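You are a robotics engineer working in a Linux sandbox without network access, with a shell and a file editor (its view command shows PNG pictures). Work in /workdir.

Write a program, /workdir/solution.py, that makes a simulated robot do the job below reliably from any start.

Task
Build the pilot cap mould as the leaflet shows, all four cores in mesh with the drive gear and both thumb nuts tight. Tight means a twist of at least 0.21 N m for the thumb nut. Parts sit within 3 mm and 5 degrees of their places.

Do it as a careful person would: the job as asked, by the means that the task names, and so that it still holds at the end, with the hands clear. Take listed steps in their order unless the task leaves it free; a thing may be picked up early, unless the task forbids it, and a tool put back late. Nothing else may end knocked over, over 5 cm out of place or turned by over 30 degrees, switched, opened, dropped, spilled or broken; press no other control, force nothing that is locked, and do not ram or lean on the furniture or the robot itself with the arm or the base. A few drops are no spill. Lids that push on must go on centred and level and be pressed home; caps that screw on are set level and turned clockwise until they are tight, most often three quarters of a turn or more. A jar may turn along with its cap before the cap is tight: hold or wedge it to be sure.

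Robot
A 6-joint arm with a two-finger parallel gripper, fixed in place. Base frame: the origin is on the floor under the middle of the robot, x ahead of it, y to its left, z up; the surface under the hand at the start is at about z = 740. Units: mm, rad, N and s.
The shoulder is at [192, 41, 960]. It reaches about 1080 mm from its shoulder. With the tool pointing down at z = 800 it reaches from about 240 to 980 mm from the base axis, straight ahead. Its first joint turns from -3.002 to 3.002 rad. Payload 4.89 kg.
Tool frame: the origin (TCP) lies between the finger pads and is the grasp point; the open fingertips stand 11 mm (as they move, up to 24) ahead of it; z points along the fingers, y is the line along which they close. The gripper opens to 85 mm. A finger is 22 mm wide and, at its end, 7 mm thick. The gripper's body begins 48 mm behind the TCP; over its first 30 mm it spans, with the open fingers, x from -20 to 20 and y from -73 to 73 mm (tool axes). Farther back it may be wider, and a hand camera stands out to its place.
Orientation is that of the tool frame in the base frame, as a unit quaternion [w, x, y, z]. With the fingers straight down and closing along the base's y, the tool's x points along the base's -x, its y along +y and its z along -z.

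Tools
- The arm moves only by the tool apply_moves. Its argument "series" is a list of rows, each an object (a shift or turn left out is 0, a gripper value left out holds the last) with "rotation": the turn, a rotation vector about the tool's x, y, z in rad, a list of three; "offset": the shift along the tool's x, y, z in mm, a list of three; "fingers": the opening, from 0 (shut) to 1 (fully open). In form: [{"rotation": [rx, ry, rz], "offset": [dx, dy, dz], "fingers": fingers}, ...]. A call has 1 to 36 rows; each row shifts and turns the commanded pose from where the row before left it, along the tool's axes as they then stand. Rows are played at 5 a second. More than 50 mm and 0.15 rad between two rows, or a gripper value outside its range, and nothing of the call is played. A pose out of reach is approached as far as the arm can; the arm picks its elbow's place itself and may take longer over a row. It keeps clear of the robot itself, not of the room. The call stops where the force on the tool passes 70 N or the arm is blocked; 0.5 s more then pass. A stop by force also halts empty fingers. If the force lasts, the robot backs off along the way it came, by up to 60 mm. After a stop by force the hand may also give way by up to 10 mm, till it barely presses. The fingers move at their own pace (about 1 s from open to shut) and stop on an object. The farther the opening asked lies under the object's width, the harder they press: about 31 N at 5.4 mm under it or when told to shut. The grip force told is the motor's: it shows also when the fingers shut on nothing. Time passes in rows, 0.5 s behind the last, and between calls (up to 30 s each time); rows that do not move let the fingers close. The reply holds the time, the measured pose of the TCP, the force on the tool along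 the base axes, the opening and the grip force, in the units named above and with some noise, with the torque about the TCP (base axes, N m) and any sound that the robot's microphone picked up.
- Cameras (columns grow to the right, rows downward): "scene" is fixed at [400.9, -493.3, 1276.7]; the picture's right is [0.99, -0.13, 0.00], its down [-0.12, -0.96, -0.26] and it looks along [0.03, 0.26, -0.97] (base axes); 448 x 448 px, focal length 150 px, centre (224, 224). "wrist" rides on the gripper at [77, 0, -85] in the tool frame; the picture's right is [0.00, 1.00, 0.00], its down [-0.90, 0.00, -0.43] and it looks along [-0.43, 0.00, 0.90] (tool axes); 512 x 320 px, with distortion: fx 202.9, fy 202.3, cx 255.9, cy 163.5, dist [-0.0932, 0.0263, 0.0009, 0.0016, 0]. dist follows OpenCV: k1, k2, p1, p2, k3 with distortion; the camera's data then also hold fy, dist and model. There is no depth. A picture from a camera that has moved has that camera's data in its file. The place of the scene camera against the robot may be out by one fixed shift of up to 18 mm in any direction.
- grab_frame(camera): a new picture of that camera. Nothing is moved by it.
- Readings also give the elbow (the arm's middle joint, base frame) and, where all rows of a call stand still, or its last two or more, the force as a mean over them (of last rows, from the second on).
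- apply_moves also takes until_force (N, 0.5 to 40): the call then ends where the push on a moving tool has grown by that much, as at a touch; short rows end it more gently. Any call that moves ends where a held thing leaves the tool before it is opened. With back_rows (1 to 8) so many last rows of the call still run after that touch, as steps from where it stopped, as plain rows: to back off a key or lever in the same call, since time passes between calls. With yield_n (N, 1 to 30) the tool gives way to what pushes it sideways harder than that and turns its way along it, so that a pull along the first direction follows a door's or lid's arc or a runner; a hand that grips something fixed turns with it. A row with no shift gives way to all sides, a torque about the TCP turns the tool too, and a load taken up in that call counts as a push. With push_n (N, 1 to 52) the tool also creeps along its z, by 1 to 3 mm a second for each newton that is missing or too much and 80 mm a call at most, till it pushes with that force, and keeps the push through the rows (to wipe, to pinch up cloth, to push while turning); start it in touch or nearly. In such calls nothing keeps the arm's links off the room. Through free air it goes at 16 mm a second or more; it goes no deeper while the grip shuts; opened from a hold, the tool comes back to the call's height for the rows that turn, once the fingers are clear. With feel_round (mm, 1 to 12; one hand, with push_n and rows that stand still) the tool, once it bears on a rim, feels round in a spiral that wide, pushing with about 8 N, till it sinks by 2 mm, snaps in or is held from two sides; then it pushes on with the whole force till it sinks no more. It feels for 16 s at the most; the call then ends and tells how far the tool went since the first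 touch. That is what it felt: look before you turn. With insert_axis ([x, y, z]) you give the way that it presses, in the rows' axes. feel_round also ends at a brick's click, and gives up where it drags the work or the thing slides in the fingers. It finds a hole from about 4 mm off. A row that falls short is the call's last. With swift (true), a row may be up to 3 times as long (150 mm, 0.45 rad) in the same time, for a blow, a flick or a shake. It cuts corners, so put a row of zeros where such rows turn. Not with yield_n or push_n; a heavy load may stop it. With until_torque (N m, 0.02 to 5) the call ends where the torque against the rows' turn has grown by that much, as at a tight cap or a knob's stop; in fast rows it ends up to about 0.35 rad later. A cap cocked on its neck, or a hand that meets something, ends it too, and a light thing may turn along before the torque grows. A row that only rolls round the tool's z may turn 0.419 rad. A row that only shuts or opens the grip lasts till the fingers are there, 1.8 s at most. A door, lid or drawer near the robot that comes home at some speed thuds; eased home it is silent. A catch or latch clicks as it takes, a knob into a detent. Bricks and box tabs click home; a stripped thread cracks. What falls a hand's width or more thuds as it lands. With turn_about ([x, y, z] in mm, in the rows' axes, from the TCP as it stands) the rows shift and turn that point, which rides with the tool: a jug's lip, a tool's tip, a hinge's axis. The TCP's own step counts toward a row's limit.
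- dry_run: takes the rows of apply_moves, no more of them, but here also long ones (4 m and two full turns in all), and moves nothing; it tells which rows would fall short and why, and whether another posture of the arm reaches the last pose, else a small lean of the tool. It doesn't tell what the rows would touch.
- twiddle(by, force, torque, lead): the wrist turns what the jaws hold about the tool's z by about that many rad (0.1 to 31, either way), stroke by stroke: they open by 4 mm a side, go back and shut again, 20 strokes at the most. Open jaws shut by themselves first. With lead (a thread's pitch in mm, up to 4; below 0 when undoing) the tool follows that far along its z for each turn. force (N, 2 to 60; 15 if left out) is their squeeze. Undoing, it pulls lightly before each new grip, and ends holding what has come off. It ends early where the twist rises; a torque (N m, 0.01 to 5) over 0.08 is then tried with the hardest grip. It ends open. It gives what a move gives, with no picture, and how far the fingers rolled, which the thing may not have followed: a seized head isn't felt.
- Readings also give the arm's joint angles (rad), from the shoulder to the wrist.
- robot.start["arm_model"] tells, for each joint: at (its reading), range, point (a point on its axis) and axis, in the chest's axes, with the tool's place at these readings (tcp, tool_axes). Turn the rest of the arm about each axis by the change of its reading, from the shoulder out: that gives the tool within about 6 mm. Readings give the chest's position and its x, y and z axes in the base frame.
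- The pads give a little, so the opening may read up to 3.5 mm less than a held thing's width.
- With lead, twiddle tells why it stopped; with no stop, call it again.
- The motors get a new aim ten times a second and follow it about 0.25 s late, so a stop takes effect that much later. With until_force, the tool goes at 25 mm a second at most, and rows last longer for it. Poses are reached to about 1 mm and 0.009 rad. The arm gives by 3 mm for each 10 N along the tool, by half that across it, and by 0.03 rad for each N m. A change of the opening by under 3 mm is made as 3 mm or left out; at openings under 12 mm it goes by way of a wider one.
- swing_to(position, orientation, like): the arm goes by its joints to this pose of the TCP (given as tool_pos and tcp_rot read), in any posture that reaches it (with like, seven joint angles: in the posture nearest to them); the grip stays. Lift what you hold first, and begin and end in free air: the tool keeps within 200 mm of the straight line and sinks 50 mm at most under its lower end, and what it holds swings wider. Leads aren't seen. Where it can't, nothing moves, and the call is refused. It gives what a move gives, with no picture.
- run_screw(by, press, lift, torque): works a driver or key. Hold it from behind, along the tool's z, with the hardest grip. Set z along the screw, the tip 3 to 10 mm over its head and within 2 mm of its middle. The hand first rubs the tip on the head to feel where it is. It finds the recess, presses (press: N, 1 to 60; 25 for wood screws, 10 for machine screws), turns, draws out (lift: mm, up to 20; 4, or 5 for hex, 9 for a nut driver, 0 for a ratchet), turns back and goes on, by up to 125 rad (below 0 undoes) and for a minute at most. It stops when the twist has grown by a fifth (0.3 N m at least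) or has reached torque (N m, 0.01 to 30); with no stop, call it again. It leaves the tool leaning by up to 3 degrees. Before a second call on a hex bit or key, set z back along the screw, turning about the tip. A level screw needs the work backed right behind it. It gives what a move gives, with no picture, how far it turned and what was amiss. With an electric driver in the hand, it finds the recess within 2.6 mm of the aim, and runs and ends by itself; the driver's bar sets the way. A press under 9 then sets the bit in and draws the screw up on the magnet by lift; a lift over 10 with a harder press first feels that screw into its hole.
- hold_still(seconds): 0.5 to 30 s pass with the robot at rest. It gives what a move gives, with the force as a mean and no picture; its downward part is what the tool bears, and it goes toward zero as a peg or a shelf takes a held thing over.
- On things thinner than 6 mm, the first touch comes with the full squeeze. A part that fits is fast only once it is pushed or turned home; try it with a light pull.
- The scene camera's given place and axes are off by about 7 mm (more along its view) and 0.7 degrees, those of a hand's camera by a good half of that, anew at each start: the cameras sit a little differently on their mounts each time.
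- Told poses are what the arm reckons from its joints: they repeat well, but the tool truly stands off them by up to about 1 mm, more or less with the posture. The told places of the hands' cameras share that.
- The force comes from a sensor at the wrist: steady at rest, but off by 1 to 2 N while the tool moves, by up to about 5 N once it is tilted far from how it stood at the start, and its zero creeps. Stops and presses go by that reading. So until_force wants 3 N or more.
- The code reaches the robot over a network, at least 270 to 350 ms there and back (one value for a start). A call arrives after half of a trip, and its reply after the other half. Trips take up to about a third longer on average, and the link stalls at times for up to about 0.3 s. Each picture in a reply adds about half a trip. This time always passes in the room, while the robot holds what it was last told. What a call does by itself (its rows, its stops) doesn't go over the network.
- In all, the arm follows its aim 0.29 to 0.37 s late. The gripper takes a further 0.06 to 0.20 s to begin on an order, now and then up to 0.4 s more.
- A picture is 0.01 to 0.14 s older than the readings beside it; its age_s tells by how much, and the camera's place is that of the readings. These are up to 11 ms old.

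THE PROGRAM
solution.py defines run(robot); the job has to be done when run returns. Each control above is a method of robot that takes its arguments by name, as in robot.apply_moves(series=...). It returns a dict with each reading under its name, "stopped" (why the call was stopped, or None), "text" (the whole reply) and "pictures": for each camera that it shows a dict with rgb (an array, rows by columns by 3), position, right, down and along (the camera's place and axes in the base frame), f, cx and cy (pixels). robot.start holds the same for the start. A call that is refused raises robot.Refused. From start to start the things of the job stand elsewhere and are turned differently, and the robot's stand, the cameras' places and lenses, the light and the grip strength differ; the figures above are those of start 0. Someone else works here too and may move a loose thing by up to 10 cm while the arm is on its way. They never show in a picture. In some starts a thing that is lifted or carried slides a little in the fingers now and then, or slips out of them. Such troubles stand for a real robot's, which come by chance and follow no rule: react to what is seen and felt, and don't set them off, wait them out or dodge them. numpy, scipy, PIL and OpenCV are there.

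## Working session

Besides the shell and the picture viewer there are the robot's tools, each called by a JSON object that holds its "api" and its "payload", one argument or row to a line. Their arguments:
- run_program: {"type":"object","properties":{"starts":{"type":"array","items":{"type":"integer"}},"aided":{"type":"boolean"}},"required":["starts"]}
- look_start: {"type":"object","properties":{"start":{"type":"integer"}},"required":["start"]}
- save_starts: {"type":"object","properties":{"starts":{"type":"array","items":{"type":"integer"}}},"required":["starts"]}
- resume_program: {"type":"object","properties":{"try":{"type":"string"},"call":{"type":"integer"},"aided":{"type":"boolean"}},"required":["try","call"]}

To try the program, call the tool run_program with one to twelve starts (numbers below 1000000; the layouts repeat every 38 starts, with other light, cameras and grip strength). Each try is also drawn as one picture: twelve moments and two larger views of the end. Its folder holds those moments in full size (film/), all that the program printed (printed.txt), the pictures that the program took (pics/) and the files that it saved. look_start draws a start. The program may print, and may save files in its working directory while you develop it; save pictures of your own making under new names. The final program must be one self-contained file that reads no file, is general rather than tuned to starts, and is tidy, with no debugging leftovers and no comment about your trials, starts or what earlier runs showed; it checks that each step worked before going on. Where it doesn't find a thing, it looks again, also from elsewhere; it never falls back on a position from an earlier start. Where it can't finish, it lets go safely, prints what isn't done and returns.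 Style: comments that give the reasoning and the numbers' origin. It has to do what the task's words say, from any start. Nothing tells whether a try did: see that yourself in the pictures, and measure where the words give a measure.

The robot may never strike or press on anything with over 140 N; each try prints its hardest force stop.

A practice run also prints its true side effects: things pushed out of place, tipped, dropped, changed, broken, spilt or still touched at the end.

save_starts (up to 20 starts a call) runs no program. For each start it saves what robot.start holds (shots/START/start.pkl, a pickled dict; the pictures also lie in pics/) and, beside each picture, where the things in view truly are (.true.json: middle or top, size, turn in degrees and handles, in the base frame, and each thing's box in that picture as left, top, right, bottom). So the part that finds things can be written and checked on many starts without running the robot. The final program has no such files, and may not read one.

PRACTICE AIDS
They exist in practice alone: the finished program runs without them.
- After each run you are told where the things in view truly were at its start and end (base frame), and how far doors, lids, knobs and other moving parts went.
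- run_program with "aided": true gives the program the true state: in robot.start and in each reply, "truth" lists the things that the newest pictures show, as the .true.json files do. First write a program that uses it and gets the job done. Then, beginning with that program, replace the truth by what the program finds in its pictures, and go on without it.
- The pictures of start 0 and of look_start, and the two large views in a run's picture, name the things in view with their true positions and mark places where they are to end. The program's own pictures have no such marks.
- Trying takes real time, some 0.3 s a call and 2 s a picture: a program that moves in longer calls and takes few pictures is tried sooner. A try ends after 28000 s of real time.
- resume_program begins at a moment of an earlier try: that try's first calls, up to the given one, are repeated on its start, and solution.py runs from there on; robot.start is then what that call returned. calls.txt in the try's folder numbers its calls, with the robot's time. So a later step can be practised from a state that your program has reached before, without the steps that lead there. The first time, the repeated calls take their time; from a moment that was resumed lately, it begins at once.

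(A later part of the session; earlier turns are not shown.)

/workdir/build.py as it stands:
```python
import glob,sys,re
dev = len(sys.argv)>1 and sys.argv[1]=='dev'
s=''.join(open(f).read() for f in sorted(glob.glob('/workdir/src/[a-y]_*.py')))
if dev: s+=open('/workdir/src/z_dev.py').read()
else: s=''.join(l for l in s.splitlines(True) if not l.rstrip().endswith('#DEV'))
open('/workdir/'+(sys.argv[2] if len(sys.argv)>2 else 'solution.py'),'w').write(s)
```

View /workdir/v/c192.png

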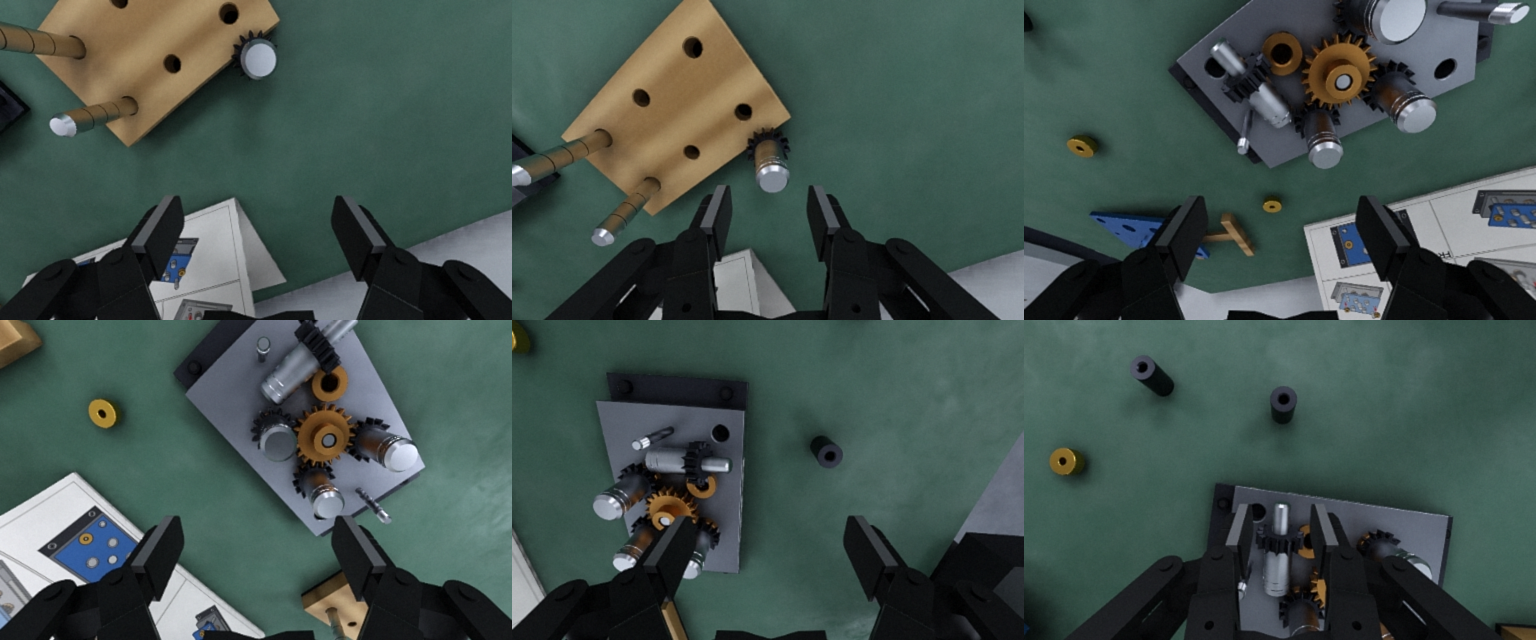

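{"api": "run_program", "payload": {
  "starts": [210,211,212,215,218,219,220,221,222,225,226,227],
  "aided": false
}}

```text
start 210: the program ran to its end; ended at 1494 s after 466 calls; force stops 0; side effects: none; picture: runs/030_start210/film.png
truly, at the start (base frame, mm): bronze bush middle [416.0, 143.0, 754.0], turned -180.0 degrees; geared core middle [695.0, -233.0, 780.0], turned -47.0 degrees; bronze bush middle [824.0, 25.0, 754.0], turned 31.0 degrees; geared core middle [545.0, -111.0, 780.0], turned -44.0 degrees; bronze bush middle [547.0, 21.0, 754.0], turned -104.0 degrees; geared core middle [358.0, -126.0, 780.0], turned 142.0 degrees; bronze bush middle [687.0, -170.0, 754.0], turned -177.0 degrees; geared core middle [715.0, 159.0, 780.0], turned 149.0 degrees; drive gear middle [547.0, -490.0, 753.0], turned 172.0 degrees; guide pillar middle [633.0, -75.0, 796.0], turned -90.0 degrees; black spacer middle [312.0, -496.0, 759.0], turned -26.0 degrees; guide pillar middle [697.0, -75.0, 796.0], turned -90.0 degrees; black spacer middle [696.0, -466.0, 759.0], turned 115.0 degrees; stripper plate middle [773.0, -637.0, 774.0], turned 23.0 degrees; thumb nut middle [439.0, -477.0, 748.0], turned 26.0 degrees; thumb nut middle [474.0, -652.0, 748.0], turned -89.0 degrees
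truly, at the end (base frame, mm): geared core middle [595.0, -269.0, 793.0], turned 163.0 degrees; geared core middle [595.0, -330.0, 793.0], turned -33.0 degrees; geared core middle [535.0, -330.0, 793.0], turned 112.0 degrees; geared core middle [535.0, -269.0, 793.0], turned 68.0 degrees; guide pillar middle [613.0, -218.0, 798.0], turned -110.0 degrees; guide pillar middle [517.0, -382.0, 798.0], turned 149.0 degrees; stripper plate middle [564.0, -299.0, 824.0], turned -90.0 degrees; thumb nut middle [565.0, -218.0, 823.0], turned 7.0 degrees; thumb nut middle [565.0, -382.0, 823.0], turned -35.0 degrees; leaflet middle [882.0, -262.0, 873.0], turned -90.0 degrees; plate rest middle [759.0, -615.0, 749.0], turned -75.0 degrees; core holder middle [665.0, -15.0, 754.0], turned -90.0 degrees
A nut has slipped out of the fingers.
A thumb nut has taken a twist of 0.3 N m.
A thumb nut has taken a twist of 0.3 N m.
The mould is built and both thumb nuts are tight.

start 211: the program ran to its end; ended at 1704 s after 508 calls; force stops 0; side effects: none; picture: runs/030_start211/film.png
truly, at the start (base frame, mm): bronze bush middle [517.0, 111.0, 754.0], turned -59.0 degrees; geared core middle [400.0, -56.0, 780.0], turned -121.0 degrees; bronze bush middle [778.0, 27.0, 754.0], turned 164.0 degrees; geared core middle [716.0, -262.0, 780.0], turned 66.0 degrees; bronze bush middle [736.0, 134.0, 754.0], turned 56.0 degrees; geared core middle [519.0, -28.0, 783.0], turned 77.0 degrees; bronze bush middle [396.0, -337.0, 754.0], turned 167.0 degrees; geared core middle [408.0, -311.0, 759.0], turned -104.0 degrees; drive gear middle [386.0, -588.0, 753.0], turned 17.0 degrees; guide pillar middle [605.0, -153.0, 796.0], turned -70.0 degrees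; black spacer middle [732.0, -422.0, 759.0], turned -48.0 degrees; guide pillar middle [665.0, -131.0, 796.0], turned -70.0 degrees; black spacer middle [701.0, -542.0, 759.0], turned -150.0 degrees; stripper plate middle [721.0, -684.0, 776.0], turned -98.0 degrees; thumb nut middle [709.0, -336.0, 748.0], turned 175.0 degrees; thumb nut middle [399.0, -657.0, 748.0], turned 12.0 degrees
truly, at the end (base frame, mm): geared core middle [596.0, -380.0, 793.0], turned 69.0 degrees; geared core middle [595.0, -319.0, 793.0], turned 85.0 degrees; geared core middle [535.0, -320.0, 793.0], turned -32.0 degrees; geared core middle [535.0, -380.0, 793.0], turned 80.0 degrees; guide pillar middle [613.0, -268.0, 798.0], turned -90.0 degrees; guide pillar middle [517.0, -432.0, 798.0], turned -120.0 degrees; stripper plate middle [565.0, -350.0, 824.0], turned 90.0 degrees; thumb nut middle [565.0, -268.0, 823.0], turned 135.0 degrees; thumb nut middle [565.0, -432.0, 823.0], turned -92.0 degrees; leaflet middle [879.0, -343.0, 873.0], turned -89.0 degrees; core holder middle [615.0, -85.0, 754.0], turned -70.0 degrees; plate rest middle [721.0, -684.0, 749.0], turned -98.0 degrees
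A thumb nut has taken a twist of 0.3 N m.
A thumb nut has taken a twist of 0.3 N m.
The mould is built and both thumb nuts are tight.

start 212: the program ran to its end; ended at 1484 s after 471 calls; force stops 0; side effects: none; picture: runs/030_start212/film.png
truly, at the start (base frame, mm): bronze bush middle [609.0, 187.0, 754.0], turned 100.0 degrees; geared core middle [850.0, -3.0, 780.0], turned 42.0 degrees; bronze bush middle [436.0, -227.0, 754.0], turned -144.0 degrees; geared core middle [515.0, -33.0, 780.0], turned -174.0 degrees; bronze bush middle [752.0, 184.0, 754.0], turned 97.0 degrees; geared core middle [446.0, 68.0, 780.0], turned -169.0 degrees; bronze bush middle [340.0, -115.0, 754.0], turned 10.0 degrees; geared core middle [468.0, 178.0, 780.0], turned 30.0 degrees; drive gear middle [734.0, -222.0, 753.0], turned -123.0 degrees; guide pillar middle [633.0, -25.0, 796.0], turned -90.0 degrees; black spacer middle [706.0, -357.0, 759.0], turned 15.0 degrees; guide pillar middle [697.0, -25.0, 796.0], turned -90.0 degrees; black spacer middle [576.0, -577.0, 759.0], turned 100.0 degrees; stripper plate middle [759.0, -653.0, 776.0], turned -23.0 degrees; thumb nut middle [327.0, -342.0, 748.0], turned -92.0 degrees; thumb nut middle [554.0, -697.0, 748.0], turned 44.0 degrees
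truly, at the end (base frame, mm): geared core middle [534.0, -220.0, 793.0], turned 31.0 degrees; geared core middle [595.0, -220.0, 793.0], turned -166.0 degrees; geared core middle [595.0, -281.0, 793.0], turned 152.0 degrees; geared core middle [535.0, -280.0, 793.0], turned 10.0 degrees; guide pillar middle [613.0, -168.0, 798.0], turned -120.0 degrees; guide pillar middle [517.0, -332.0, 798.0], turned -140.0 degrees; stripper plate middle [565.0, -251.0, 824.0], turned -90.0 degrees; thumb nut middle [565.0, -168.0, 823.0], turned -96.0 degrees; thumb nut middle [565.0, -332.0, 823.0], turned -100.0 degrees; leaflet middle [906.0, -273.0, 873.0], turned -86.0 degrees; plate rest middle [717.0, -595.0, 749.0], turned -92.0 degrees; core holder middle [665.0, 35.0, 754.0], turned -90.0 degrees
A thumb nut has taken a twist of 0.3 N m.
A thumb nut has taken a twist of 0.3 N m.
The mould is built and both thumb nuts are tight.

start 215: the program ran to its end; ended at 1551 s after 482 calls; force stops 0; side effects: none; picture: runs/030_start215/film.png
truly, at the start (base frame, mm): bronze bush middle [532.0, 152.0, 754.0], turned -131.0 degrees; geared core middle [371.0, 66.0, 780.0], turned 179.0 degrees; bronze bush middle [520.0, 98.0, 754.0], turned 167.0 degrees; geared core middle [815.0, -56.0, 780.0], turned -8.0 degrees; bronze bush middle [453.0, -149.0, 754.0], turned -96.0 degrees; geared core middle [749.0, -172.0, 780.0], turned -43.0 degrees; bronze bush middle [966.0, 26.0, 754.0], turned 26.0 degrees; geared core middle [585.0, 13.0, 780.0], turned -16.0 degrees; drive gear middle [454.0, -255.0, 753.0], turned 177.0 degrees; guide pillar middle [661.0, -23.0, 796.0], turned -91.0 degrees; black spacer middle [737.0, -295.0,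 759.0], turned 134.0 degrees; guide pillar middle [724.0, -24.0, 796.0], turned -91.0 degrees; black spacer middle [786.0, -343.0, 759.0], turned 17.0 degrees; stripper plate middle [576.0, -652.0, 758.0], turned 39.0 degrees; thumb nut middle [604.0, -453.0, 748.0], turned -164.0 degrees; thumb nut middle [731.0, -414.0, 748.0], turned -149.0 degrees
truly, at the end (base frame, mm): geared core middle [584.0, -280.0, 793.0], turned -120.0 degrees; geared core middle [585.0, -219.0, 793.0], turned -162.0 degrees; geared core middle [645.0, -219.0, 793.0], turned -39.0 degrees; geared core middle [645.0, -280.0, 793.0], turned -3.0 degrees; guide pillar middle [663.0, -168.0, 798.0], turned -121.0 degrees; guide pillar middle [567.0, -332.0, 798.0], turned -141.0 degrees; stripper plate middle [615.0, -250.0, 824.0], turned 90.0 degrees; thumb nut middle [615.0, -332.0, 823.0], turned 169.0 degrees; thumb nut middle [615.0, -168.0, 823.0], turned -176.0 degrees; plate rest middle [736.0, -538.0, 749.0], turned -84.0 degrees; leaflet middle [952.0, -356.0, 873.0], turned -87.0 degrees; core holder middle [694.0, 37.0, 754.0], turned -91.0 degrees
A thumb nut has taken a twist of 0.3 N m.
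A thumb nut has taken a twist of 0.3 N m.
The mould is built and both thumb nuts are tight.

start 218: the program ran to its end; ended at 1807 s after 571 calls; force stops 0; side effects: none; picture: runs/030_start218/film.png
truly, at the start (base frame, mm): bronze bush middle [537.0, 243.0, 754.0], turned -104.0 degrees; geared core middle [737.0, 153.0, 783.0], turned 156.0 degrees; bronze bush middle [770.0, -55.0, 754.0], turned 98.0 degrees; geared core middle [406.0, 125.0, 780.0], turned -177.0 degrees; bronze bush middle [804.0, 187.0, 754.0], turned -131.0 degrees; geared core middle [706.0, -133.0, 780.0], turned 91.0 degrees; bronze bush middle [479.0, -1.0, 754.0], turned -132.0 degrees; geared core middle [545.0, 138.0, 780.0], turned -88.0 degrees; drive gear middle [418.0, -198.0, 753.0], turned 5.0 degrees; guide pillar middle [633.0, 25.0, 796.0], turned -90.0 degrees; black spacer middle [550.0, -378.0, 759.0], turned 8.0 degrees; guide pillar middle [697.0, 25.0, 796.0], turned -90.0 degrees; black spacer middle [451.0, -386.0, 759.0], turned -50.0 degrees; stripper plate middle [628.0, -599.0, 773.0], turned -163.0 degrees; thumb nut middle [724.0, -241.0, 748.0], turned -39.0 degrees; thumb nut middle [419.0, -495.0, 748.0], turned 128.0 degrees
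truly, at the end (base frame, mm): geared core middle [535.0, -231.0, 793.0], turned -164.0 degrees; geared core middle [535.0, -170.0, 793.0], turned 163.0 degrees; geared core middle [595.0, -170.0, 793.0], turned 98.0 degrees; geared core middle [595.0, -231.0, 793.0], turned -96.0 degrees; guide pillar middle [613.0, -118.0, 798.0], turned -122.0 degrees; guide pillar middle [517.0, -282.0, 798.0], turned -140.0 degrees; stripper plate middle [565.0, -200.0, 824.0], turned 91.0 degrees; thumb nut middle [565.0, -118.0, 823.0], turned 8.0 degrees; thumb nut middle [565.0, -282.0, 823.0], turned 115.0 degrees; plate rest middle [660.0, -508.0, 749.0], turned -83.0 degrees; core holder middle [665.0, 85.0, 754.0], turned -90.0 degrees; leaflet middle [910.0, -106.0, 873.0], turned -87.0 degrees
A bush has slipped out of the fingers.
A bush has slipped out of the fingers.
A core has slipped out of the fingers.
A pillar has slipped out of the fingers.
A thumb nut has taken a twist of 0.3 N m.
A thumb nut has taken a twist of 0.3 N m.
The mould is built and both thumb nuts are tight.

start 219: the program ran to its end; ended at 1683 s after 554 calls; force stops 0; side effects: none; picture: runs/030_start219/film.png
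truly, at the start (base frame, mm): bronze bush middle [382.0, 2.0, 754.0], turned 29.0 degrees; geared core middle [718.0, -222.0, 759.0], turned -27.0 degrees; bronze bush middle [388.0, -337.0, 754.0], turned -34.0 degrees; geared core middle [506.0, -124.0, 780.0], turned -98.0 degrees; bronze bush middle [739.0, -249.0, 754.0], turned -42.0 degrees; geared core middle [416.0, -105.0, 780.0], turned -127.0 degrees; bronze bush middle [506.0, -26.0, 754.0], turned 161.0 degrees; geared core middle [553.0, -181.0, 758.0], turned 5.0 degrees; drive gear middle [470.0, -769.0, 753.0], turned 138.0 degrees; guide pillar middle [650.0, -118.0, 796.0], turned -90.0 degrees; black spacer middle [446.0, -470.0, 759.0], turned -110.0 degrees; guide pillar middle [714.0, -118.0, 796.0], turned -90.0 degrees; black spacer middle [446.0, -526.0, 759.0], turned -17.0 degrees; stripper plate middle [738.0, -769.0, 773.0], turned -162.0 degrees; thumb nut middle [553.0, -530.0, 748.0], turned -54.0 degrees; thumb nut middle [604.0, -621.0, 748.0], turned -126.0 degrees
truly, at the end (base frame, mm): geared core middle [535.0, -320.0, 793.0], turned -12.0 degrees; geared core middle [596.0, -319.0, 793.0], turned -74.0 degrees; geared core middle [595.0, -380.0, 793.0], turned -38.0 degrees; geared core middle [535.0, -380.0, 793.0], turned -159.0 degrees; guide pillar middle [613.0, -268.0, 798.0], turned -120.0 degrees; guide pillar middle [517.0, -432.0, 798.0], turned -140.0 degrees; stripper plate middle [565.0, -350.0, 824.0], turned 90.0 degrees; thumb nut middle [565.0, -268.0, 823.0], turned -69.0 degrees; thumb nut middle [565.0, -432.0, 823.0], turned -152.0 degrees; plate rest middle [750.0, -682.0, 749.0], turned -85.0 degrees; leaflet middle [932.0, -301.0, 873.0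], turned -94.0 degrees; core holder middle [682.0, -58.0, 754.0], turned -90.0 degrees
A plate has slipped out of the fingers.
A thumb nut has taken a twist of 0.25 N m.
A thumb nut has taken a twist of 0.3 N m.
The mould is built and both thumb nuts are tight.

start 220: the program ran to its end; ended at 1852 s after 603 calls; force stops 0; side effects: none; picture: runs/030_start220/film.png
truly, at the start (base frame, mm): bronze bush middle [429.0, 148.0, 754.0], turned -148.0 degrees; geared core middle [816.0, 46.0, 780.0], turned -156.0 degrees; bronze bush middle [413.0, -67.0, 754.0], turned -132.0 degrees; geared core middle [541.0, -25.0, 780.0], turned -70.0 degrees; bronze bush middle [416.0, -145.0, 754.0], turned 161.0 degrees; geared core middle [763.0, -96.0, 780.0], turned -171.0 degrees; bronze bush middle [555.0, 216.0, 754.0], turned 159.0 degrees; geared core middle [559.0, 91.0, 780.0], turned -84.0 degrees; drive gear middle [354.0, -271.0, 753.0], turned 169.0 degrees; guide pillar middle [636.0, 31.0, 796.0], turned -91.0 degrees; black spacer middle [721.0, -225.0, 759.0], turned -112.0 degrees; guide pillar middle [700.0, 30.0, 796.0], turned -91.0 degrees; black spacer middle [539.0, -464.0, 759.0], turned -88.0 degrees; stripper plate middle [691.0, -551.0, 776.0], turned -57.0 degrees; thumb nut middle [475.0, -506.0, 748.0], turned -5.0 degrees; thumb nut middle [715.0, -318.0, 748.0], turned 62.0 degrees
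truly, at the end (base frame, mm): geared core middle [534.0, -230.0, 793.0], turned 34.0 degrees; geared core middle [596.0, -170.0, 793.0], turned -68.0 degrees; geared core middle [595.0, -231.0, 793.0], turned -159.0 degrees; geared core middle [535.0, -170.0, 793.0], turned -80.0 degrees; guide pillar middle [613.0, -118.0, 798.0], turned -120.0 degrees; guide pillar middle [517.0, -282.0, 798.0], turned -140.0 degrees; stripper plate middle [565.0, -200.0, 824.0], turned -90.0 degrees; thumb nut middle [565.0, -282.0, 823.0], turned -115.0 degrees; thumb nut middle [565.0, -118.0, 823.0], turned -25.0 degrees; plate rest middle [682.0, -481.0, 749.0], turned -72.0 degrees; leaflet middle [920.0, -226.0, 873.0], turned -92.0 degrees; core holder middle [668.0, 90.0, 754.0], turned -91.0 degrees
A bush has slipped out of the fingers.
A core has slipped out of the fingers.
A thumb nut has taken a twist of 0.3 N m.
A nut has slipped out of the fingers.
A nut has slipped out of the fingers.
A thumb nut has taken a twist of 0.3 N m.
The mould is built and both thumb nuts are tight.

start 221: the program ran to its end; ended at 1679 s after 518 calls; force stops 0; side effects: none; picture: runs/030_start221/film.png
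truly, at the start (base frame, mm): bronze bush middle [680.0, -405.0, 754.0], turned -165.0 degrees; geared core middle [728.0, -327.0, 759.0], turned 84.0 degrees; bronze bush middle [507.0, -95.0, 754.0], turned 87.0 degrees; geared core middle [847.0, -107.0, 780.0], turned 160.0 degrees; bronze bush middle [429.0, -342.0, 754.0], turned 2.0 degrees; geared core middle [538.0, 47.0, 780.0], turned 58.0 degrees; bronze bush middle [886.0, -193.0, 754.0], turned 148.0 degrees; geared core middle [616.0, -238.0, 772.0], turned 22.0 degrees; drive gear middle [750.0, -433.0, 753.0], turned 72.0 degrees; guide pillar middle [598.0, -190.0, 796.0], turned -89.0 degrees; black spacer middle [481.0, -642.0, 759.0], turned 84.0 degrees; guide pillar middle [662.0, -188.0, 796.0], turned -89.0 degrees; black spacer middle [373.0, -805.0, 759.0], turned 92.0 degrees; stripper plate middle [684.0, -805.0, 776.0], turned 77.0 degrees; thumb nut middle [393.0, -690.0, 748.0], turned 159.0 degrees; thumb nut middle [531.0, -842.0, 748.0], turned 163.0 degrees
truly, at the end (base frame, mm): geared core middle [535.0, -430.0, 793.0], turned 42.0 degrees; geared core middle [596.0, -369.0, 793.0], turned 172.0 degrees; geared core middle [596.0, -430.0, 793.0], turned 36.0 degrees; geared core middle [535.0, -369.0, 793.0], turned -175.0 degrees; guide pillar middle [613.0, -317.0, 798.0], turned -109.0 degrees; guide pillar middle [517.0, -482.0, 798.0], turned -49.0 degrees; stripper plate middle [565.0, -399.0, 824.0], turned -90.0 degrees; thumb nut middle [565.0, -318.0, 823.0], turned -123.0 degrees; thumb nut middle [565.0, -482.0, 823.0], turned 56.0 degrees; core holder middle [629.0, -129.0, 754.0], turned -89.0 degrees; plate rest middle [723.0, -740.0, 749.0], turned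 -90.0 degrees; leaflet middle [925.0, -487.0, 873.0], turned -92.0 degrees
A thumb nut has taken a twist of 0.3 N m.
A thumb nut has taken a twist of 0.3 N m.
The mould is built and both thumb nuts are tight.

start 222: the program ran to its end; ended at 1577 s after 488 calls; force stops 0; side effects: none; picture: runs/030_start222/film.png
truly, at the start (base frame, mm): bronze bush middle [792.0, 27.0, 754.0], turned 7.0 degrees; geared core middle [481.0, 36.0, 780.0], turned -22.0 degrees; bronze bush middle [441.0, -222.0, 754.0], turned -136.0 degrees; geared core middle [748.0, -386.0, 780.0], turned -91.0 degrees; bronze bush middle [377.0, -208.0, 754.0], turned -45.0 degrees; geared core middle [772.0, -107.0, 780.0], turned -80.0 degrees; bronze bush middle [508.0, -94.0, 754.0], turned 15.0 degrees; geared core middle [469.0, 141.0, 780.0], turned 86.0 degrees; drive gear middle [423.0, -291.0, 753.0], turned -84.0 degrees; guide pillar middle [580.0, -148.0, 796.0], turned -100.0 degrees; black spacer middle [421.0, -465.0, 759.0], turned -1.0 degrees; guide pillar middle [643.0, -160.0, 796.0], turned -100.0 degrees; black spacer middle [512.0, -553.0, 759.0], turned -65.0 degrees; stripper plate middle [680.0, -783.0, 773.0], turned 90.0 degrees; thumb nut middle [744.0, -471.0, 748.0], turned -160.0 degrees; thumb nut middle [565.0, -568.0, 748.0], turned -104.0 degrees
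truly, at the end (base frame, mm): geared core middle [535.0, -319.0, 793.0], turned -65.0 degrees; geared core middle [596.0, -319.0, 793.0], turned 29.0 degrees; geared core middle [595.0, -380.0, 793.0], turned -86.0 degrees; geared core middle [534.0, -380.0, 793.0], turned 29.0 degrees; guide pillar middle [613.0, -268.0, 798.0], turned -40.0 degrees; guide pillar middle [517.0, -432.0, 798.0], turned -60.0 degrees; stripper plate middle [564.0, -350.0, 824.0], turned -90.0 degrees; thumb nut middle [565.0, -268.0, 823.0], turned -143.0 degrees; thumb nut middle [565.0, -432.0, 823.0], turned -47.0 degrees; plate rest middle [671.0, -688.0, 749.0], turned -79.0 degrees; core holder middle [622.0, -95.0, 754.0], turned -100.0 degrees; leaflet middle [919.0, -428.0, 873.0], turned -93.0 degrees
A nut has slipped out of the fingers.
A thumb nut has taken a twist of 0.3 N m.
A thumb nut has taken a twist of 0.3 N m.
The mould is built and both thumb nuts are tight.

start 225: the program ran to its end; ended at 1633 s after 489 calls; force stops 0; side effects: none; picture: runs/030_start225/film.png
truly, at the start (base frame, mm): bronze bush middle [614.0, -70.0, 754.0], turned 101.0 degrees; geared core middle [599.0, 192.0, 780.0], turned -74.0 degrees; bronze bush middle [395.0, 99.0, 754.0], turned -23.0 degrees; geared core middle [849.0, 176.0, 780.0], turned -107.0 degrees; bronze bush middle [446.0, -167.0, 754.0], turned 3.0 degrees; geared core middle [797.0, -70.0, 780.0], turned 79.0 degrees; bronze bush middle [472.0, -35.0, 754.0], turned -123.0 degrees; geared core middle [820.0, 63.0, 780.0], turned -159.0 degrees; drive gear middle [684.0, -456.0, 753.0], turned 82.0 degrees; guide pillar middle [683.0, -25.0, 796.0], turned -90.0 degrees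; black spacer middle [476.0, -304.0, 759.0], turned 26.0 degrees; guide pillar middle [747.0, -25.0, 796.0], turned -90.0 degrees; black spacer middle [773.0, -278.0, 759.0], turned -89.0 degrees; stripper plate middle [823.0, -660.0, 774.0], turned 117.0 degrees; thumb nut middle [468.0, -534.0, 748.0], turned -149.0 degrees; thumb nut middle [494.0, -230.0, 748.0], turned -169.0 degrees
truly, at the end (base frame, mm): geared core middle [584.0, -220.0, 793.0], turned -94.0 degrees; geared core middle [584.0, -280.0, 793.0], turned -111.0 degrees; geared core middle [645.0, -220.0, 793.0], turned 100.0 degrees; geared core middle [645.0, -280.0, 793.0], turned -168.0 degrees; guide pillar middle [663.0, -168.0, 798.0], turned -120.0 degrees; guide pillar middle [567.0, -332.0, 798.0], turned -140.0 degrees; stripper plate middle [614.0, -250.0, 824.0], turned -90.0 degrees; thumb nut middle [615.0, -332.0, 823.0], turned -168.0 degrees; thumb nut middle [615.0, -168.0, 823.0], turned 168.0 degrees; leaflet middle [958.0, -215.0, 873.0], turned -85.0 degrees; plate rest middle [824.0, -568.0, 749.0], turned -108.0 degrees; core holder middle [715.0, 35.0, 754.0], turned -90.0 degrees
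A core has slipped out of the fingers.
A pillar has slipped out of the fingers.
A thumb nut has taken a twist of 0.3 N m.
A thumb nut has taken a twist of 0.3 N m.
The mould is built and both thumb nuts are tight.

start 226: the program ran to its end; ended at 1501 s after 481 calls; force stops 0; side effects: none; picture: runs/030_start226/film.png
truly, at the start (base frame, mm): bronze bush middle [460.0, 91.0, 754.0], turned -109.0 degrees; geared core middle [424.0, 181.0, 780.0], turned -146.0 degrees; bronze bush middle [823.0, -70.0, 754.0], turned 69.0 degrees; geared core middle [579.0, 273.0, 780.0], turned 11.0 degrees; bronze bush middle [588.0, 76.0, 754.0], turned 20.0 degrees; geared core middle [550.0, -78.0, 788.0], turned -126.0 degrees; bronze bush middle [425.0, -54.0, 754.0], turned 125.0 degrees; geared core middle [593.0, 173.0, 780.0], turned 155.0 degrees; drive gear middle [584.0, -549.0, 753.0], turned -24.0 degrees; guide pillar middle [685.0, -15.0, 796.0], turned -88.0 degrees; black spacer middle [757.0, -257.0, 759.0], turned -123.0 degrees; guide pillar middle [749.0, -13.0, 796.0], turned -88.0 degrees; black spacer middle [466.0, -350.0, 759.0], turned 3.0 degrees; stripper plate middle [826.0, -575.0, 776.0], turned 60.0 degrees; thumb nut middle [482.0, -496.0, 748.0], turned 45.0 degrees; thumb nut middle [550.0, -410.0, 748.0], turned 26.0 degrees
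truly, at the end (base frame, mm): geared core middle [585.0, -169.0, 793.0], turned 169.0 degrees; geared core middle [585.0, -230.0, 793.0], turned -20.0 degrees; geared core middle [645.0, -169.0, 793.0], turned -25.0 degrees; geared core middle [645.0, -230.0, 793.0], turned 146.0 degrees; guide pillar middle [663.0, -118.0, 798.0], turned -108.0 degrees; guide pillar middle [567.0, -282.0, 798.0], turned -48.0 degrees; stripper plate middle [614.0, -200.0, 824.0], turned -90.0 degrees; thumb nut middle [615.0, -282.0, 823.0], turned 28.0 degrees; thumb nut middle [615.0, -118.0, 823.0], turned 8.0 degrees; plate rest middle [765.0, -528.0, 749.0], turned -78.0 degrees; core holder middle [715.0, 46.0, 754.0], turned -88.0 degrees; leaflet middle [966.0, -221.0, 873.0], turned -89.0 degrees
A thumb nut has taken a twist of 0.3 N m.
A thumb nut has taken a twist of 0.3 N m.
The mould is built and both thumb nuts are tight.

start 227: the program ran to its end; ended at 1432 s after 451 calls; force stops 0; side effects: none; picture: runs/030_start227/film.png
truly, at the start (base frame, mm): bronze bush middle [617.0, -205.0, 754.0], turned -129.0 degrees; geared core middle [586.0, 96.0, 780.0], turned -52.0 degrees; bronze bush middle [402.0, -165.0, 754.0], turned 179.0 degrees; geared core middle [708.0, -232.0, 780.0], turned -42.0 degrees; bronze bush middle [448.0, -256.0, 754.0], turned 39.0 degrees; geared core middle [678.0, 82.0, 780.0], turned -158.0 degrees; bronze bush middle [816.0, 34.0, 754.0], turned -151.0 degrees; geared core middle [705.0, -309.0, 780.0], turned 96.0 degrees; drive gear middle [440.0, -539.0, 753.0], turned 53.0 degrees; guide pillar middle [633.0, -125.0, 796.0], turned -90.0 degrees; black spacer middle [678.0, -477.0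, 759.0], turned -116.0 degrees; guide pillar middle [697.0, -125.0, 796.0], turned -90.0 degrees; black spacer middle [393.0, -343.0, 759.0], turned 121.0 degrees; stripper plate middle [559.0, -754.0, 775.0], turned 165.0 degrees; thumb nut middle [635.0, -588.0, 748.0], turned 99.0 degrees
truly, at the end (base frame, mm): geared core middle [535.0, -319.0, 793.0], turned -69.0 degrees; geared core middle [595.0, -380.0, 793.0], turned 59.0 degrees; geared core middle [535.0, -380.0, 793.0], turned -158.0 degrees; geared core middle [595.0, -319.0, 793.0], turned -155.0 degrees; guide pillar middle [613.0, -268.0, 798.0], turned -40.0 degrees; guide pillar middle [517.0, -432.0, 798.0], turned -140.0 degrees; stripper plate middle [565.0, -350.0, 824.0], turned -90.0 degrees; thumb nut middle [565.0, -432.0, 823.0], turned -73.0 degrees; thumb nut middle [565.0, -268.0, 823.0], turned 86.0 degrees; plate rest middle [720.0, -703.0, 749.0], turned -97.0 degrees; leaflet middle [910.0, -276.0, 873.0], turned -82.0 degrees; core holder middle [665.0, -65.0, 754.0], turned -90.0 degrees
A thumb nut has taken a twist of 0.25 N m.
A thumb nut has taken a twist of 0.3 N m.
The mould is built and both thumb nuts are tight.
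```

```bash
cd /workdir
python3 build.py dev
```

```text
(no output)
```

{"api": "run_program", "payload": {
  "starts": [192,230,238,249],
  "aided": true
}}

```text
start 192: the program ran to its end; ended at 1715 s after 562 calls; force stops 0; side effects: none; picture: runs/031_start192/film.png
truly, at the start (base frame, mm): bronze bush middle [451.0, 13.0, 754.0], turned 25.0 degrees; geared core middle [757.0, -167.0, 780.0], turned 81.0 degrees; bronze bush middle [398.0, -86.0, 754.0], turned 36.0 degrees; geared core middle [537.0, 156.0, 780.0], turned 115.0 degrees; bronze bush middle [547.0, 65.0, 754.0], turned -66.0 degrees; geared core middle [727.0, 126.0, 783.0], turned 98.0 degrees; bronze bush middle [452.0, -205.0, 754.0], turned 6.0 degrees; geared core middle [693.0, -150.0, 780.0], turned 81.0 degrees; drive gear middle [357.0, -648.0, 753.0], turned -111.0 degrees; guide pillar middle [636.0, -6.0, 796.0], turned -84.0 degrees; black spacer middle [412.0, -322.0, 759.0], turned -35.0 degrees; guide pillar middle [699.0, 1.0, 796.0], turned -84.0 degrees; black spacer middle [398.0, -457.0, 759.0], turned 25.0 degrees; stripper plate middle [678.0, -655.0, 771.0], turned 65.0 degrees; thumb nut middle [715.0, -403.0, 748.0], turned -103.0 degrees; thumb nut middle [496.0, -544.0, 748.0], turned -37.0 degrees
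truly, at the end (base frame, mm): geared core middle [596.0, -280.0, 793.0], turned -166.0 degrees; geared core middle [535.0, -220.0, 793.0], turned 95.0 degrees; geared core middle [535.0, -281.0, 793.0], turned 130.0 degrees; geared core middle [595.0, -220.0, 793.0], turned 131.0 degrees; guide pillar middle [613.0, -168.0, 798.0], turned -114.0 degrees; guide pillar middle [517.0, -332.0, 798.0], turned -134.0 degrees; stripper plate middle [565.0, -250.0, 824.0], turned 90.0 degrees; thumb nut middle [565.0, -168.0, 823.0], turned -46.0 degrees; thumb nut middle [565.0, -332.0, 823.0], turned -59.0 degrees; plate rest middle [755.0, -569.0, 749.0], turned -109.0 degrees; leaflet middle [927.0, -196.0, 873.0], turned -96.0 degrees; core holder middle [661.0, 57.0, 754.0], turned -84.0 degrees
A thumb nut has taken a twist of 0.3 N m.
A thumb nut has taken a twist of 0.25 N m.
The mould is built and both thumb nuts are tight.

start 230: the program ran to its end; ended at 1514 s after 500 calls; force stops 0; side effects: none; picture: runs/031_start230/film.png
truly, at the start (base frame, mm): bronze bush middle [451.0, 13.0, 754.0], turned 25.0 degrees; geared core middle [757.0, -167.0, 780.0], turned 81.0 degrees; bronze bush middle [398.0, -86.0, 754.0], turned 36.0 degrees; geared core middle [537.0, 156.0, 780.0], turned 115.0 degrees; bronze bush middle [547.0, 65.0, 754.0], turned -66.0 degrees; geared core middle [727.0, 126.0, 783.0], turned 98.0 degrees; bronze bush middle [452.0, -205.0, 754.0], turned 6.0 degrees; geared core middle [693.0, -150.0, 780.0], turned 81.0 degrees; drive gear middle [357.0, -648.0, 753.0], turned -111.0 degrees; guide pillar middle [636.0, -6.0, 796.0], turned -84.0 degrees; black spacer middle [412.0, -322.0, 759.0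], turned -35.0 degrees; guide pillar middle [699.0, 1.0, 796.0], turned -84.0 degrees; black spacer middle [398.0, -457.0, 759.0], turned 25.0 degrees; stripper plate middle [678.0, -655.0, 771.0], turned 65.0 degrees; thumb nut middle [715.0, -403.0, 748.0], turned -103.0 degrees; thumb nut middle [496.0, -544.0, 748.0], turned -37.0 degrees
truly, at the end (base frame, mm): geared core middle [595.0, -280.0, 793.0], turned 97.0 degrees; geared core middle [534.0, -220.0, 793.0], turned 97.0 degrees; geared core middle [534.0, -281.0, 793.0], turned 84.0 degrees; geared core middle [595.0, -220.0, 793.0], turned 88.0 degrees; guide pillar middle [613.0, -168.0, 798.0], turned -114.0 degrees; guide pillar middle [517.0, -332.0, 798.0], turned -134.0 degrees; stripper plate middle [565.0, -250.0, 824.0], turned 90.0 degrees; thumb nut middle [565.0, -168.0, 823.0], turned -42.0 degrees; thumb nut middle [565.0, -332.0, 823.0], turned 147.0 degrees; plate rest middle [755.0, -569.0, 749.0], turned -109.0 degrees; leaflet middle [927.0, -196.0, 873.0], turned -96.0 degrees; core holder middle [661.0, 57.0, 754.0], turned -84.0 degrees
A thumb nut has taken a twist of 0.3 N m.
A thumb nut has taken a twist of 0.3 N m.
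The mould is built and both thumb nuts are tight.

start 238: the program ran to its end; ended at 1851 s after 618 calls; force stops 0; side effects: none; picture: runs/031_start238/film.png
truly, at the start (base frame, mm): bronze bush middle [839.0, -105.0, 754.0], turned -65.0 degrees; geared core middle [701.0, 190.0, 783.0], turned 37.0 degrees; bronze bush middle [621.0, 218.0, 754.0], turned -45.0 degrees; geared core middle [895.0, 253.0, 780.0], turned -66.0 degrees; bronze bush middle [474.0, -146.0, 754.0], turned 118.0 degrees; geared core middle [451.0, 95.0, 780.0], turned -76.0 degrees; bronze bush middle [526.0, 234.0, 754.0], turned 128.0 degrees; geared core middle [642.0, 45.0, 780.0], turned 105.0 degrees; drive gear middle [782.0, -336.0, 753.0], turned 134.0 degrees; guide pillar middle [733.0, 25.0, 796.0], turned -90.0 degrees; black spacer middle [652.0, -497.0, 759.0], turned -64.0 degrees; guide pillar middle [797.0, 25.0, 796.0], turned -90.0 degrees; black spacer middle [687.0, -398.0, 759.0], turned 102.0 degrees; stripper plate middle [587.0, -651.0, 758.0], turned 64.0 degrees; thumb nut middle [562.0, -522.0, 748.0], turned -173.0 degrees; thumb nut middle [655.0, -551.0, 748.0], turned -145.0 degrees
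truly, at the end (base frame, mm): geared core middle [635.0, -169.0, 793.0], turned -38.0 degrees; geared core middle [635.0, -230.0, 793.0], turned 109.0 degrees; geared core middle [695.0, -230.0, 793.0], turned -115.0 degrees; geared core middle [695.0, -169.0, 793.0], turned 104.0 degrees; guide pillar middle [713.0, -118.0, 798.0], turned -110.0 degrees; guide pillar middle [617.0, -282.0, 798.0], turned -149.0 degrees; stripper plate middle [665.0, -200.0, 824.0], turned -90.0 degrees; thumb nut middle [665.0, -118.0, 823.0], turned -164.0 degrees; thumb nut middle [665.0, -282.0, 823.0], turned -173.0 degrees; plate rest middle [805.0, -500.0, 749.0], turned -90.0 degrees; leaflet middle [1016.0, -167.0, 873.0], turned -89.0 degrees; core holder middle [765.0, 85.0, 754.0], turned -90.0 degrees
A bush has slipped out of the fingers.
A bush has slipped out of the fingers.
A thumb nut has taken a twist of 0.3 N m.
A thumb nut has taken a twist of 0.3 N m.
The mould is built and both thumb nuts are tight.

start 249: the program ran to its end; ended at 1761 s after 605 calls; force stops 0; side effects: none; picture: runs/031_start249/film.png
truly, at the start (base frame, mm): bronze bush middle [517.0, 111.0, 754.0], turned -59.0 degrees; geared core middle [400.0, -56.0, 780.0], turned -121.0 degrees; bronze bush middle [778.0, 27.0, 754.0], turned 164.0 degrees; geared core middle [716.0, -262.0, 780.0], turned 66.0 degrees; bronze bush middle [736.0, 134.0, 754.0], turned 56.0 degrees; geared core middle [519.0, -28.0, 783.0], turned 77.0 degrees; bronze bush middle [396.0, -337.0, 754.0], turned 167.0 degrees; geared core middle [408.0, -311.0, 759.0], turned -104.0 degrees; drive gear middle [386.0, -588.0, 753.0], turned 17.0 degrees; guide pillar middle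 [605.0, -153.0, 796.0], turned -70.0 degrees; black spacer middle [732.0, -422.0, 759.0], turned -48.0 degrees; guide pillar middle [665.0, -131.0, 796.0], turned -70.0 degrees; black spacer middle [701.0, -542.0, 759.0], turned -150.0 degrees; stripper plate middle [721.0, -684.0, 776.0], turned -98.0 degrees; thumb nut middle [709.0, -336.0, 748.0], turned 175.0 degrees; thumb nut middle [399.0, -657.0, 748.0], turned 12.0 degrees
truly, at the end (base frame, mm): geared core middle [596.0, -319.0, 793.0], turned -22.0 degrees; geared core middle [535.0, -380.0, 793.0], turned -155.0 degrees; geared core middle [596.0, -380.0, 793.0], turned 145.0 degrees; geared core middle [535.0, -320.0, 793.0], turned -62.0 degrees; guide pillar middle [613.0, -268.0, 798.0], turned -8.0 degrees; black spacer middle [565.0, -268.0, 787.0], turned -47.0 degrees; guide pillar middle [517.0, -432.0, 798.0], turned -120.0 degrees; stripper plate middle [565.0, -350.0, 824.0], turned 90.0 degrees; thumb nut middle [565.0, -268.0, 823.0], turned 152.0 degrees; thumb nut middle [565.0, -432.0, 823.0], turned 1.0 degrees; leaflet middle [879.0, -343.0, 873.0], turned -89.0 degrees; core holder middle [615.0, -85.0, 754.0], turned -70.0 degrees; plate rest middle [721.0, -684.0, 749.0], turned -98.0 degrees
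A core has slipped out of the fingers.
A core is not home, so that step is done again.
A thumb nut has taken a twist of 0.25 N m.
A thumb nut has taken a twist of 0.25 N m.
The mould is built and both thumb nuts are tight.
```

```bash
cd /workdir; cp v/solution_028.py solution.py; python3 brief.py 031_start192 031_start230 031_start238 031_start249 | sed 's/P[a-z][a-z]~*✓ //g'; for s in 192 230; do echo == $s; awk '/^inspect core \[ ?72[0-9]\. +12[0-9]/{f=1} f{print} /^seated/{if(f)exit}' runs/031_start$s/log.txt | grep -v "   at \|route\|explain\|plain\|NOTE" | cut -c1-150 | head -34; done
```

```text
031_start192 Pco~ k~ k~ k~ put Pco i CH Pco/74 put Ppl/11✓ cpu 107
031_start230 Pbu~ k~ k✓ Pco~ k~ k~ k✓ Ppl/11✓ cpu 74
031_start238 Pbu DROPPED:bush CH Pbu/135 put Pbu/57 DROPPED:bush CH Pbu/57 put Pco~ k~ k~ k~ k~ k~ k k k✓ Ppi~~ put cpu 103
031_start249 Pbu/29 put Pge i Pco DROPPED:core ✗ EVENT:take_out Pco put Pco/57 put Pco/86 put Ppl/11✓ cpu 110
== 192
== 230
inspect core [729. 125. 780.]
   pic 68 call 274 
   pic 69 call 276 
   pic 70 call 278 
   refit holder [662.4  56.4 754. ] tilt 0.0 by [ 0.2 -0.1  0. ] sup 0.94 area 52392 ERR [ 1.4 -0.6  0. ] t0
   refit pillar [700.   1. 796.] tilt 0.0 by [0.8 0.3 0. ] sup 0.4 area 1342 ERR [1. 0. 0.] t0
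   free core 2.5 [-1.1 -0.2  2.6] 0.039 True
   refit core [729.3 125.7 780. ] tilt 0.0 by [-0.1  0.8  0. ] sup 0.57 area 4063 ERR [ 2.3 -0.3 -3. ] t8
   reconsider core 0.0 [729. 126. 780.] [('core', 0.0, 0.66), ('pillar', 0.0, 0.15)] 
pick core cost 0 w 24.4 46.4 swing 0.0 tilt 0 ERR [ 2.3 -0.3 -3. ] t8
   pic 71 call 281 
   last look [ 1.2 -0.8  0. ] 0.65 0.67 1202 ERR [ 3.5 -1.1 -3. ] t8
   pic 72 call 284 held ERR [ 1.8 -1.  -4. ] t5
   pic 73 call 288 held ERR [ 0.9 -0.5 -3.6] t5
   lowered core (0, 0) 20.3 [ 0.  -0.2]
   pushed 20.1 [-0.2 -0.2] [-1.3  0.5 -3.8]
   lowered core (1.8, 0) 20.4 [2.5 0.2]
   pushed 20.3 [1.9 0. ] [-2.1  0.  -3.2]
   lowered core (-1.8, 0) 4.6 [-2.1  0.5]
   pushed -3.3 [-1.6 -0.1] [ 0.9  1.1 -8.8]
   lowered core (-1.8, 0) -3.3 [-1.4  0.2]
seated core True 0.1 [0.8, 0.2, 1.2] ERR [-0.5 -0.2  0. ] t0
```

```bash
cd /workdir; for s in 192 238; do echo == $s; grep -v "   at \|route\|explain\|plain\|NOTE\|refit holder\|refit pillar\|reconsider\|refit bush\|refit rest" runs/031_start$s/log.txt | awk '/free core/{l=$0} /^pick core.* t[1-9][0-9]?$/{print l; f=1} f{print} /^seated|^put down/{f=0}' | cut -c1-140 | head -32; done; echo; echo "free-fit of all upright cores, by true tilt:"; cat runs/0{16,19,20,22,23,31}_start*/log.txt | grep -A1 "free core" | grep -v '^--' | paste - - | grep "tilt 0.0" | awk '{print $NF, $0}' | grep -v "^t0 " | sed 's/refit core//; s/by \[[^]]*\]//; s/  */ /g' | cut -c1-150 | head -30
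```

```text
== 192
   free core 2.7 [-0.3  0.4  0.7] 0.027 True
pick core cost 0 w 24.4 46.4 swing 0.0 tilt 0 ERR [ 1.5 -0.9 -3. ] t8
   pic 71 call 278 
   last look [ 1.8 -0.5  0. ] 0.62 0.66 1248 ERR [ 3.3 -1.4 -3. ] t8
   pic 72 call 281 held ERR [ 1.4 -0.2 -3. ] t6
   pic 73 call 285 held ERR [ 1.2 -1.2 -4. ] t6
   lowered core (0, 0) 20.1 [ 0.5 -0. ]
   pushed 19.9 [-0.5 -0.2] [ 0.2 -0.1 -3.5]
   lowered core (1.8, 0) 20.4 [ 1.8 -0.2]
   pushed 20.3 [ 1.1 -0.3] [ 0.3  0.2 -3.8]
   lowered core (-1.8, 0) 19.8 [-1.8  0.6]
   pushed 19.1 [-4.3  0.3] [ -2.7  -0.3 -10.3]
   lowered core (-1.8, 0) 19.1 [-4.3  0.3]
   pushed 18.5 [-6.   0.5] [ -2.1   0.3 -11.6]
put down core [ 342. -596.  819.] 0.0
== 238
   free core 4.1 [ 0.1 -1.   1.9] 0.047 True
pick core cost 0 w 24.4 46.4 swing 0.0 tilt 0 ERR [ 0.9  2.2 -2.9] t6
   pic 92 call 324 
   last look [-0.   1.8  0. ] 0.6 0.63 1205 ERR [ 0.9  4.  -2.9] t6
   pic 93 call 327 held ERR [ 0.6  0.8 -3.9] t5
   pic 94 call 331 held ERR [ 1.5 -0.9 -3.8] t5
   lowered core (0, 0) 20.4 [-0.1 -0.1]
   pushed 20.3 [-0.2  0. ] [-2.2  0.4 -3.4]
   lowered core (1.8, 0) 20.6 [ 1.9 -0.2]
   pushed 20.5 [ 1.5 -0.1] [-1.8  0.3 -2.8]
   lowered core (-1.8, 0) 20.1 [-1.  0.]
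   pushed 20.0 [-1.4  0.1] [-2.2 -0.4 -4.6]
   lowered core (0, 2) 20.7 [ 0.5 -2.2]
   pushed 20.5 [ 0.3 -2. ] [-1.5  1.4 -5.4]
   lowered core (0, -2) 20.4 [1.4 1.5]
   pushed 20.3 [0.9 1.7] [ 0.2 -0.1 -5.3]
   lowered core (3.5, 0) 20.9 [ 4.6 -0.4]
   pushed 20.4 [ 4.2 -0.3] [-0.4 -0.  -3.5]
   lowered core (-3.5, 0) 10.1 [-3.9 -0.2]
   lowered core (-3.5, 0) 7.9 [-2.6 -0.3]
   lowered core (-3.5, 0) -2.4 [-2.1 -0. ]
seated core True -0.7 [1.5, -0.3, 0.0] ERR [ 0. -0.  0.] t0

free-fit of all upright cores, by true tilt:
t8 free core 0.5 [-1.1 -0.2 3.8] 0.023 True	 [740.2 153.5 780.1] tilt 0.0 sup 0.56 area 4023 ERR [ 3.2 0.5 -2.9] t8
t8 free core 1.5 [-0.8 -0.1 2.4] 0.027 True	 [728.7 125.8 780. ] tilt 0.0 sup 0.59 area 3789 ERR [ 1.7 -0.2 -3. ] t8
t8 free core 4.6 [-0.3 0.1 0.5] 0.038 True	 [727.3 126.6 780. ] tilt 0.0 sup 0.57 area 4316 ERR [ 0.3 0.6 -3. ] t8
t8 free core 1.2 [-0.3 -0.3 2. ] 0.021 True	 [728.4 125.7 780. ] tilt 0.0 sup 0.6 area 3459 ERR [ 1.4 -0.3 -3. ] t8
t8 free core 2.7 [-0.3 0.4 0.7] 0.027 True	 [728.5 125.1 780. ] tilt 0.0 sup 0.59 area 4255 ERR [ 1.5 -0.9 -3. ] t8
t101 free core 4.3 [ 2.4 -3. 0.3] 0.029 False	 [ 354.4 -651.3 780.1] tilt 0.0 sup 0.26 area 1880 ERR [-1.6 10.7 21.1] t101
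t101 free core 5.0 [-0.8 0.7 0.4] 0.013 True	 [ 353.1 -651.9 780.1] tilt 0.0 sup 0.12 area 4184 ERR [-2.9 10.1 21.1] t101
t8 free core 2.5 [-1.1 -0.2 2.6] 0.039 True	 [729.3 125.7 780. ] tilt 0.0 sup 0.57 area 4063 ERR [ 2.3 -0.3 -3. ] t8
t6 free core 4.1 [ 0.1 -1. 1.9] 0.047 True	 [701.9 192.2 780.1] tilt 0.0 sup 0.54 area 4197 ERR [ 0.9 2.2 -2.9] t6
```

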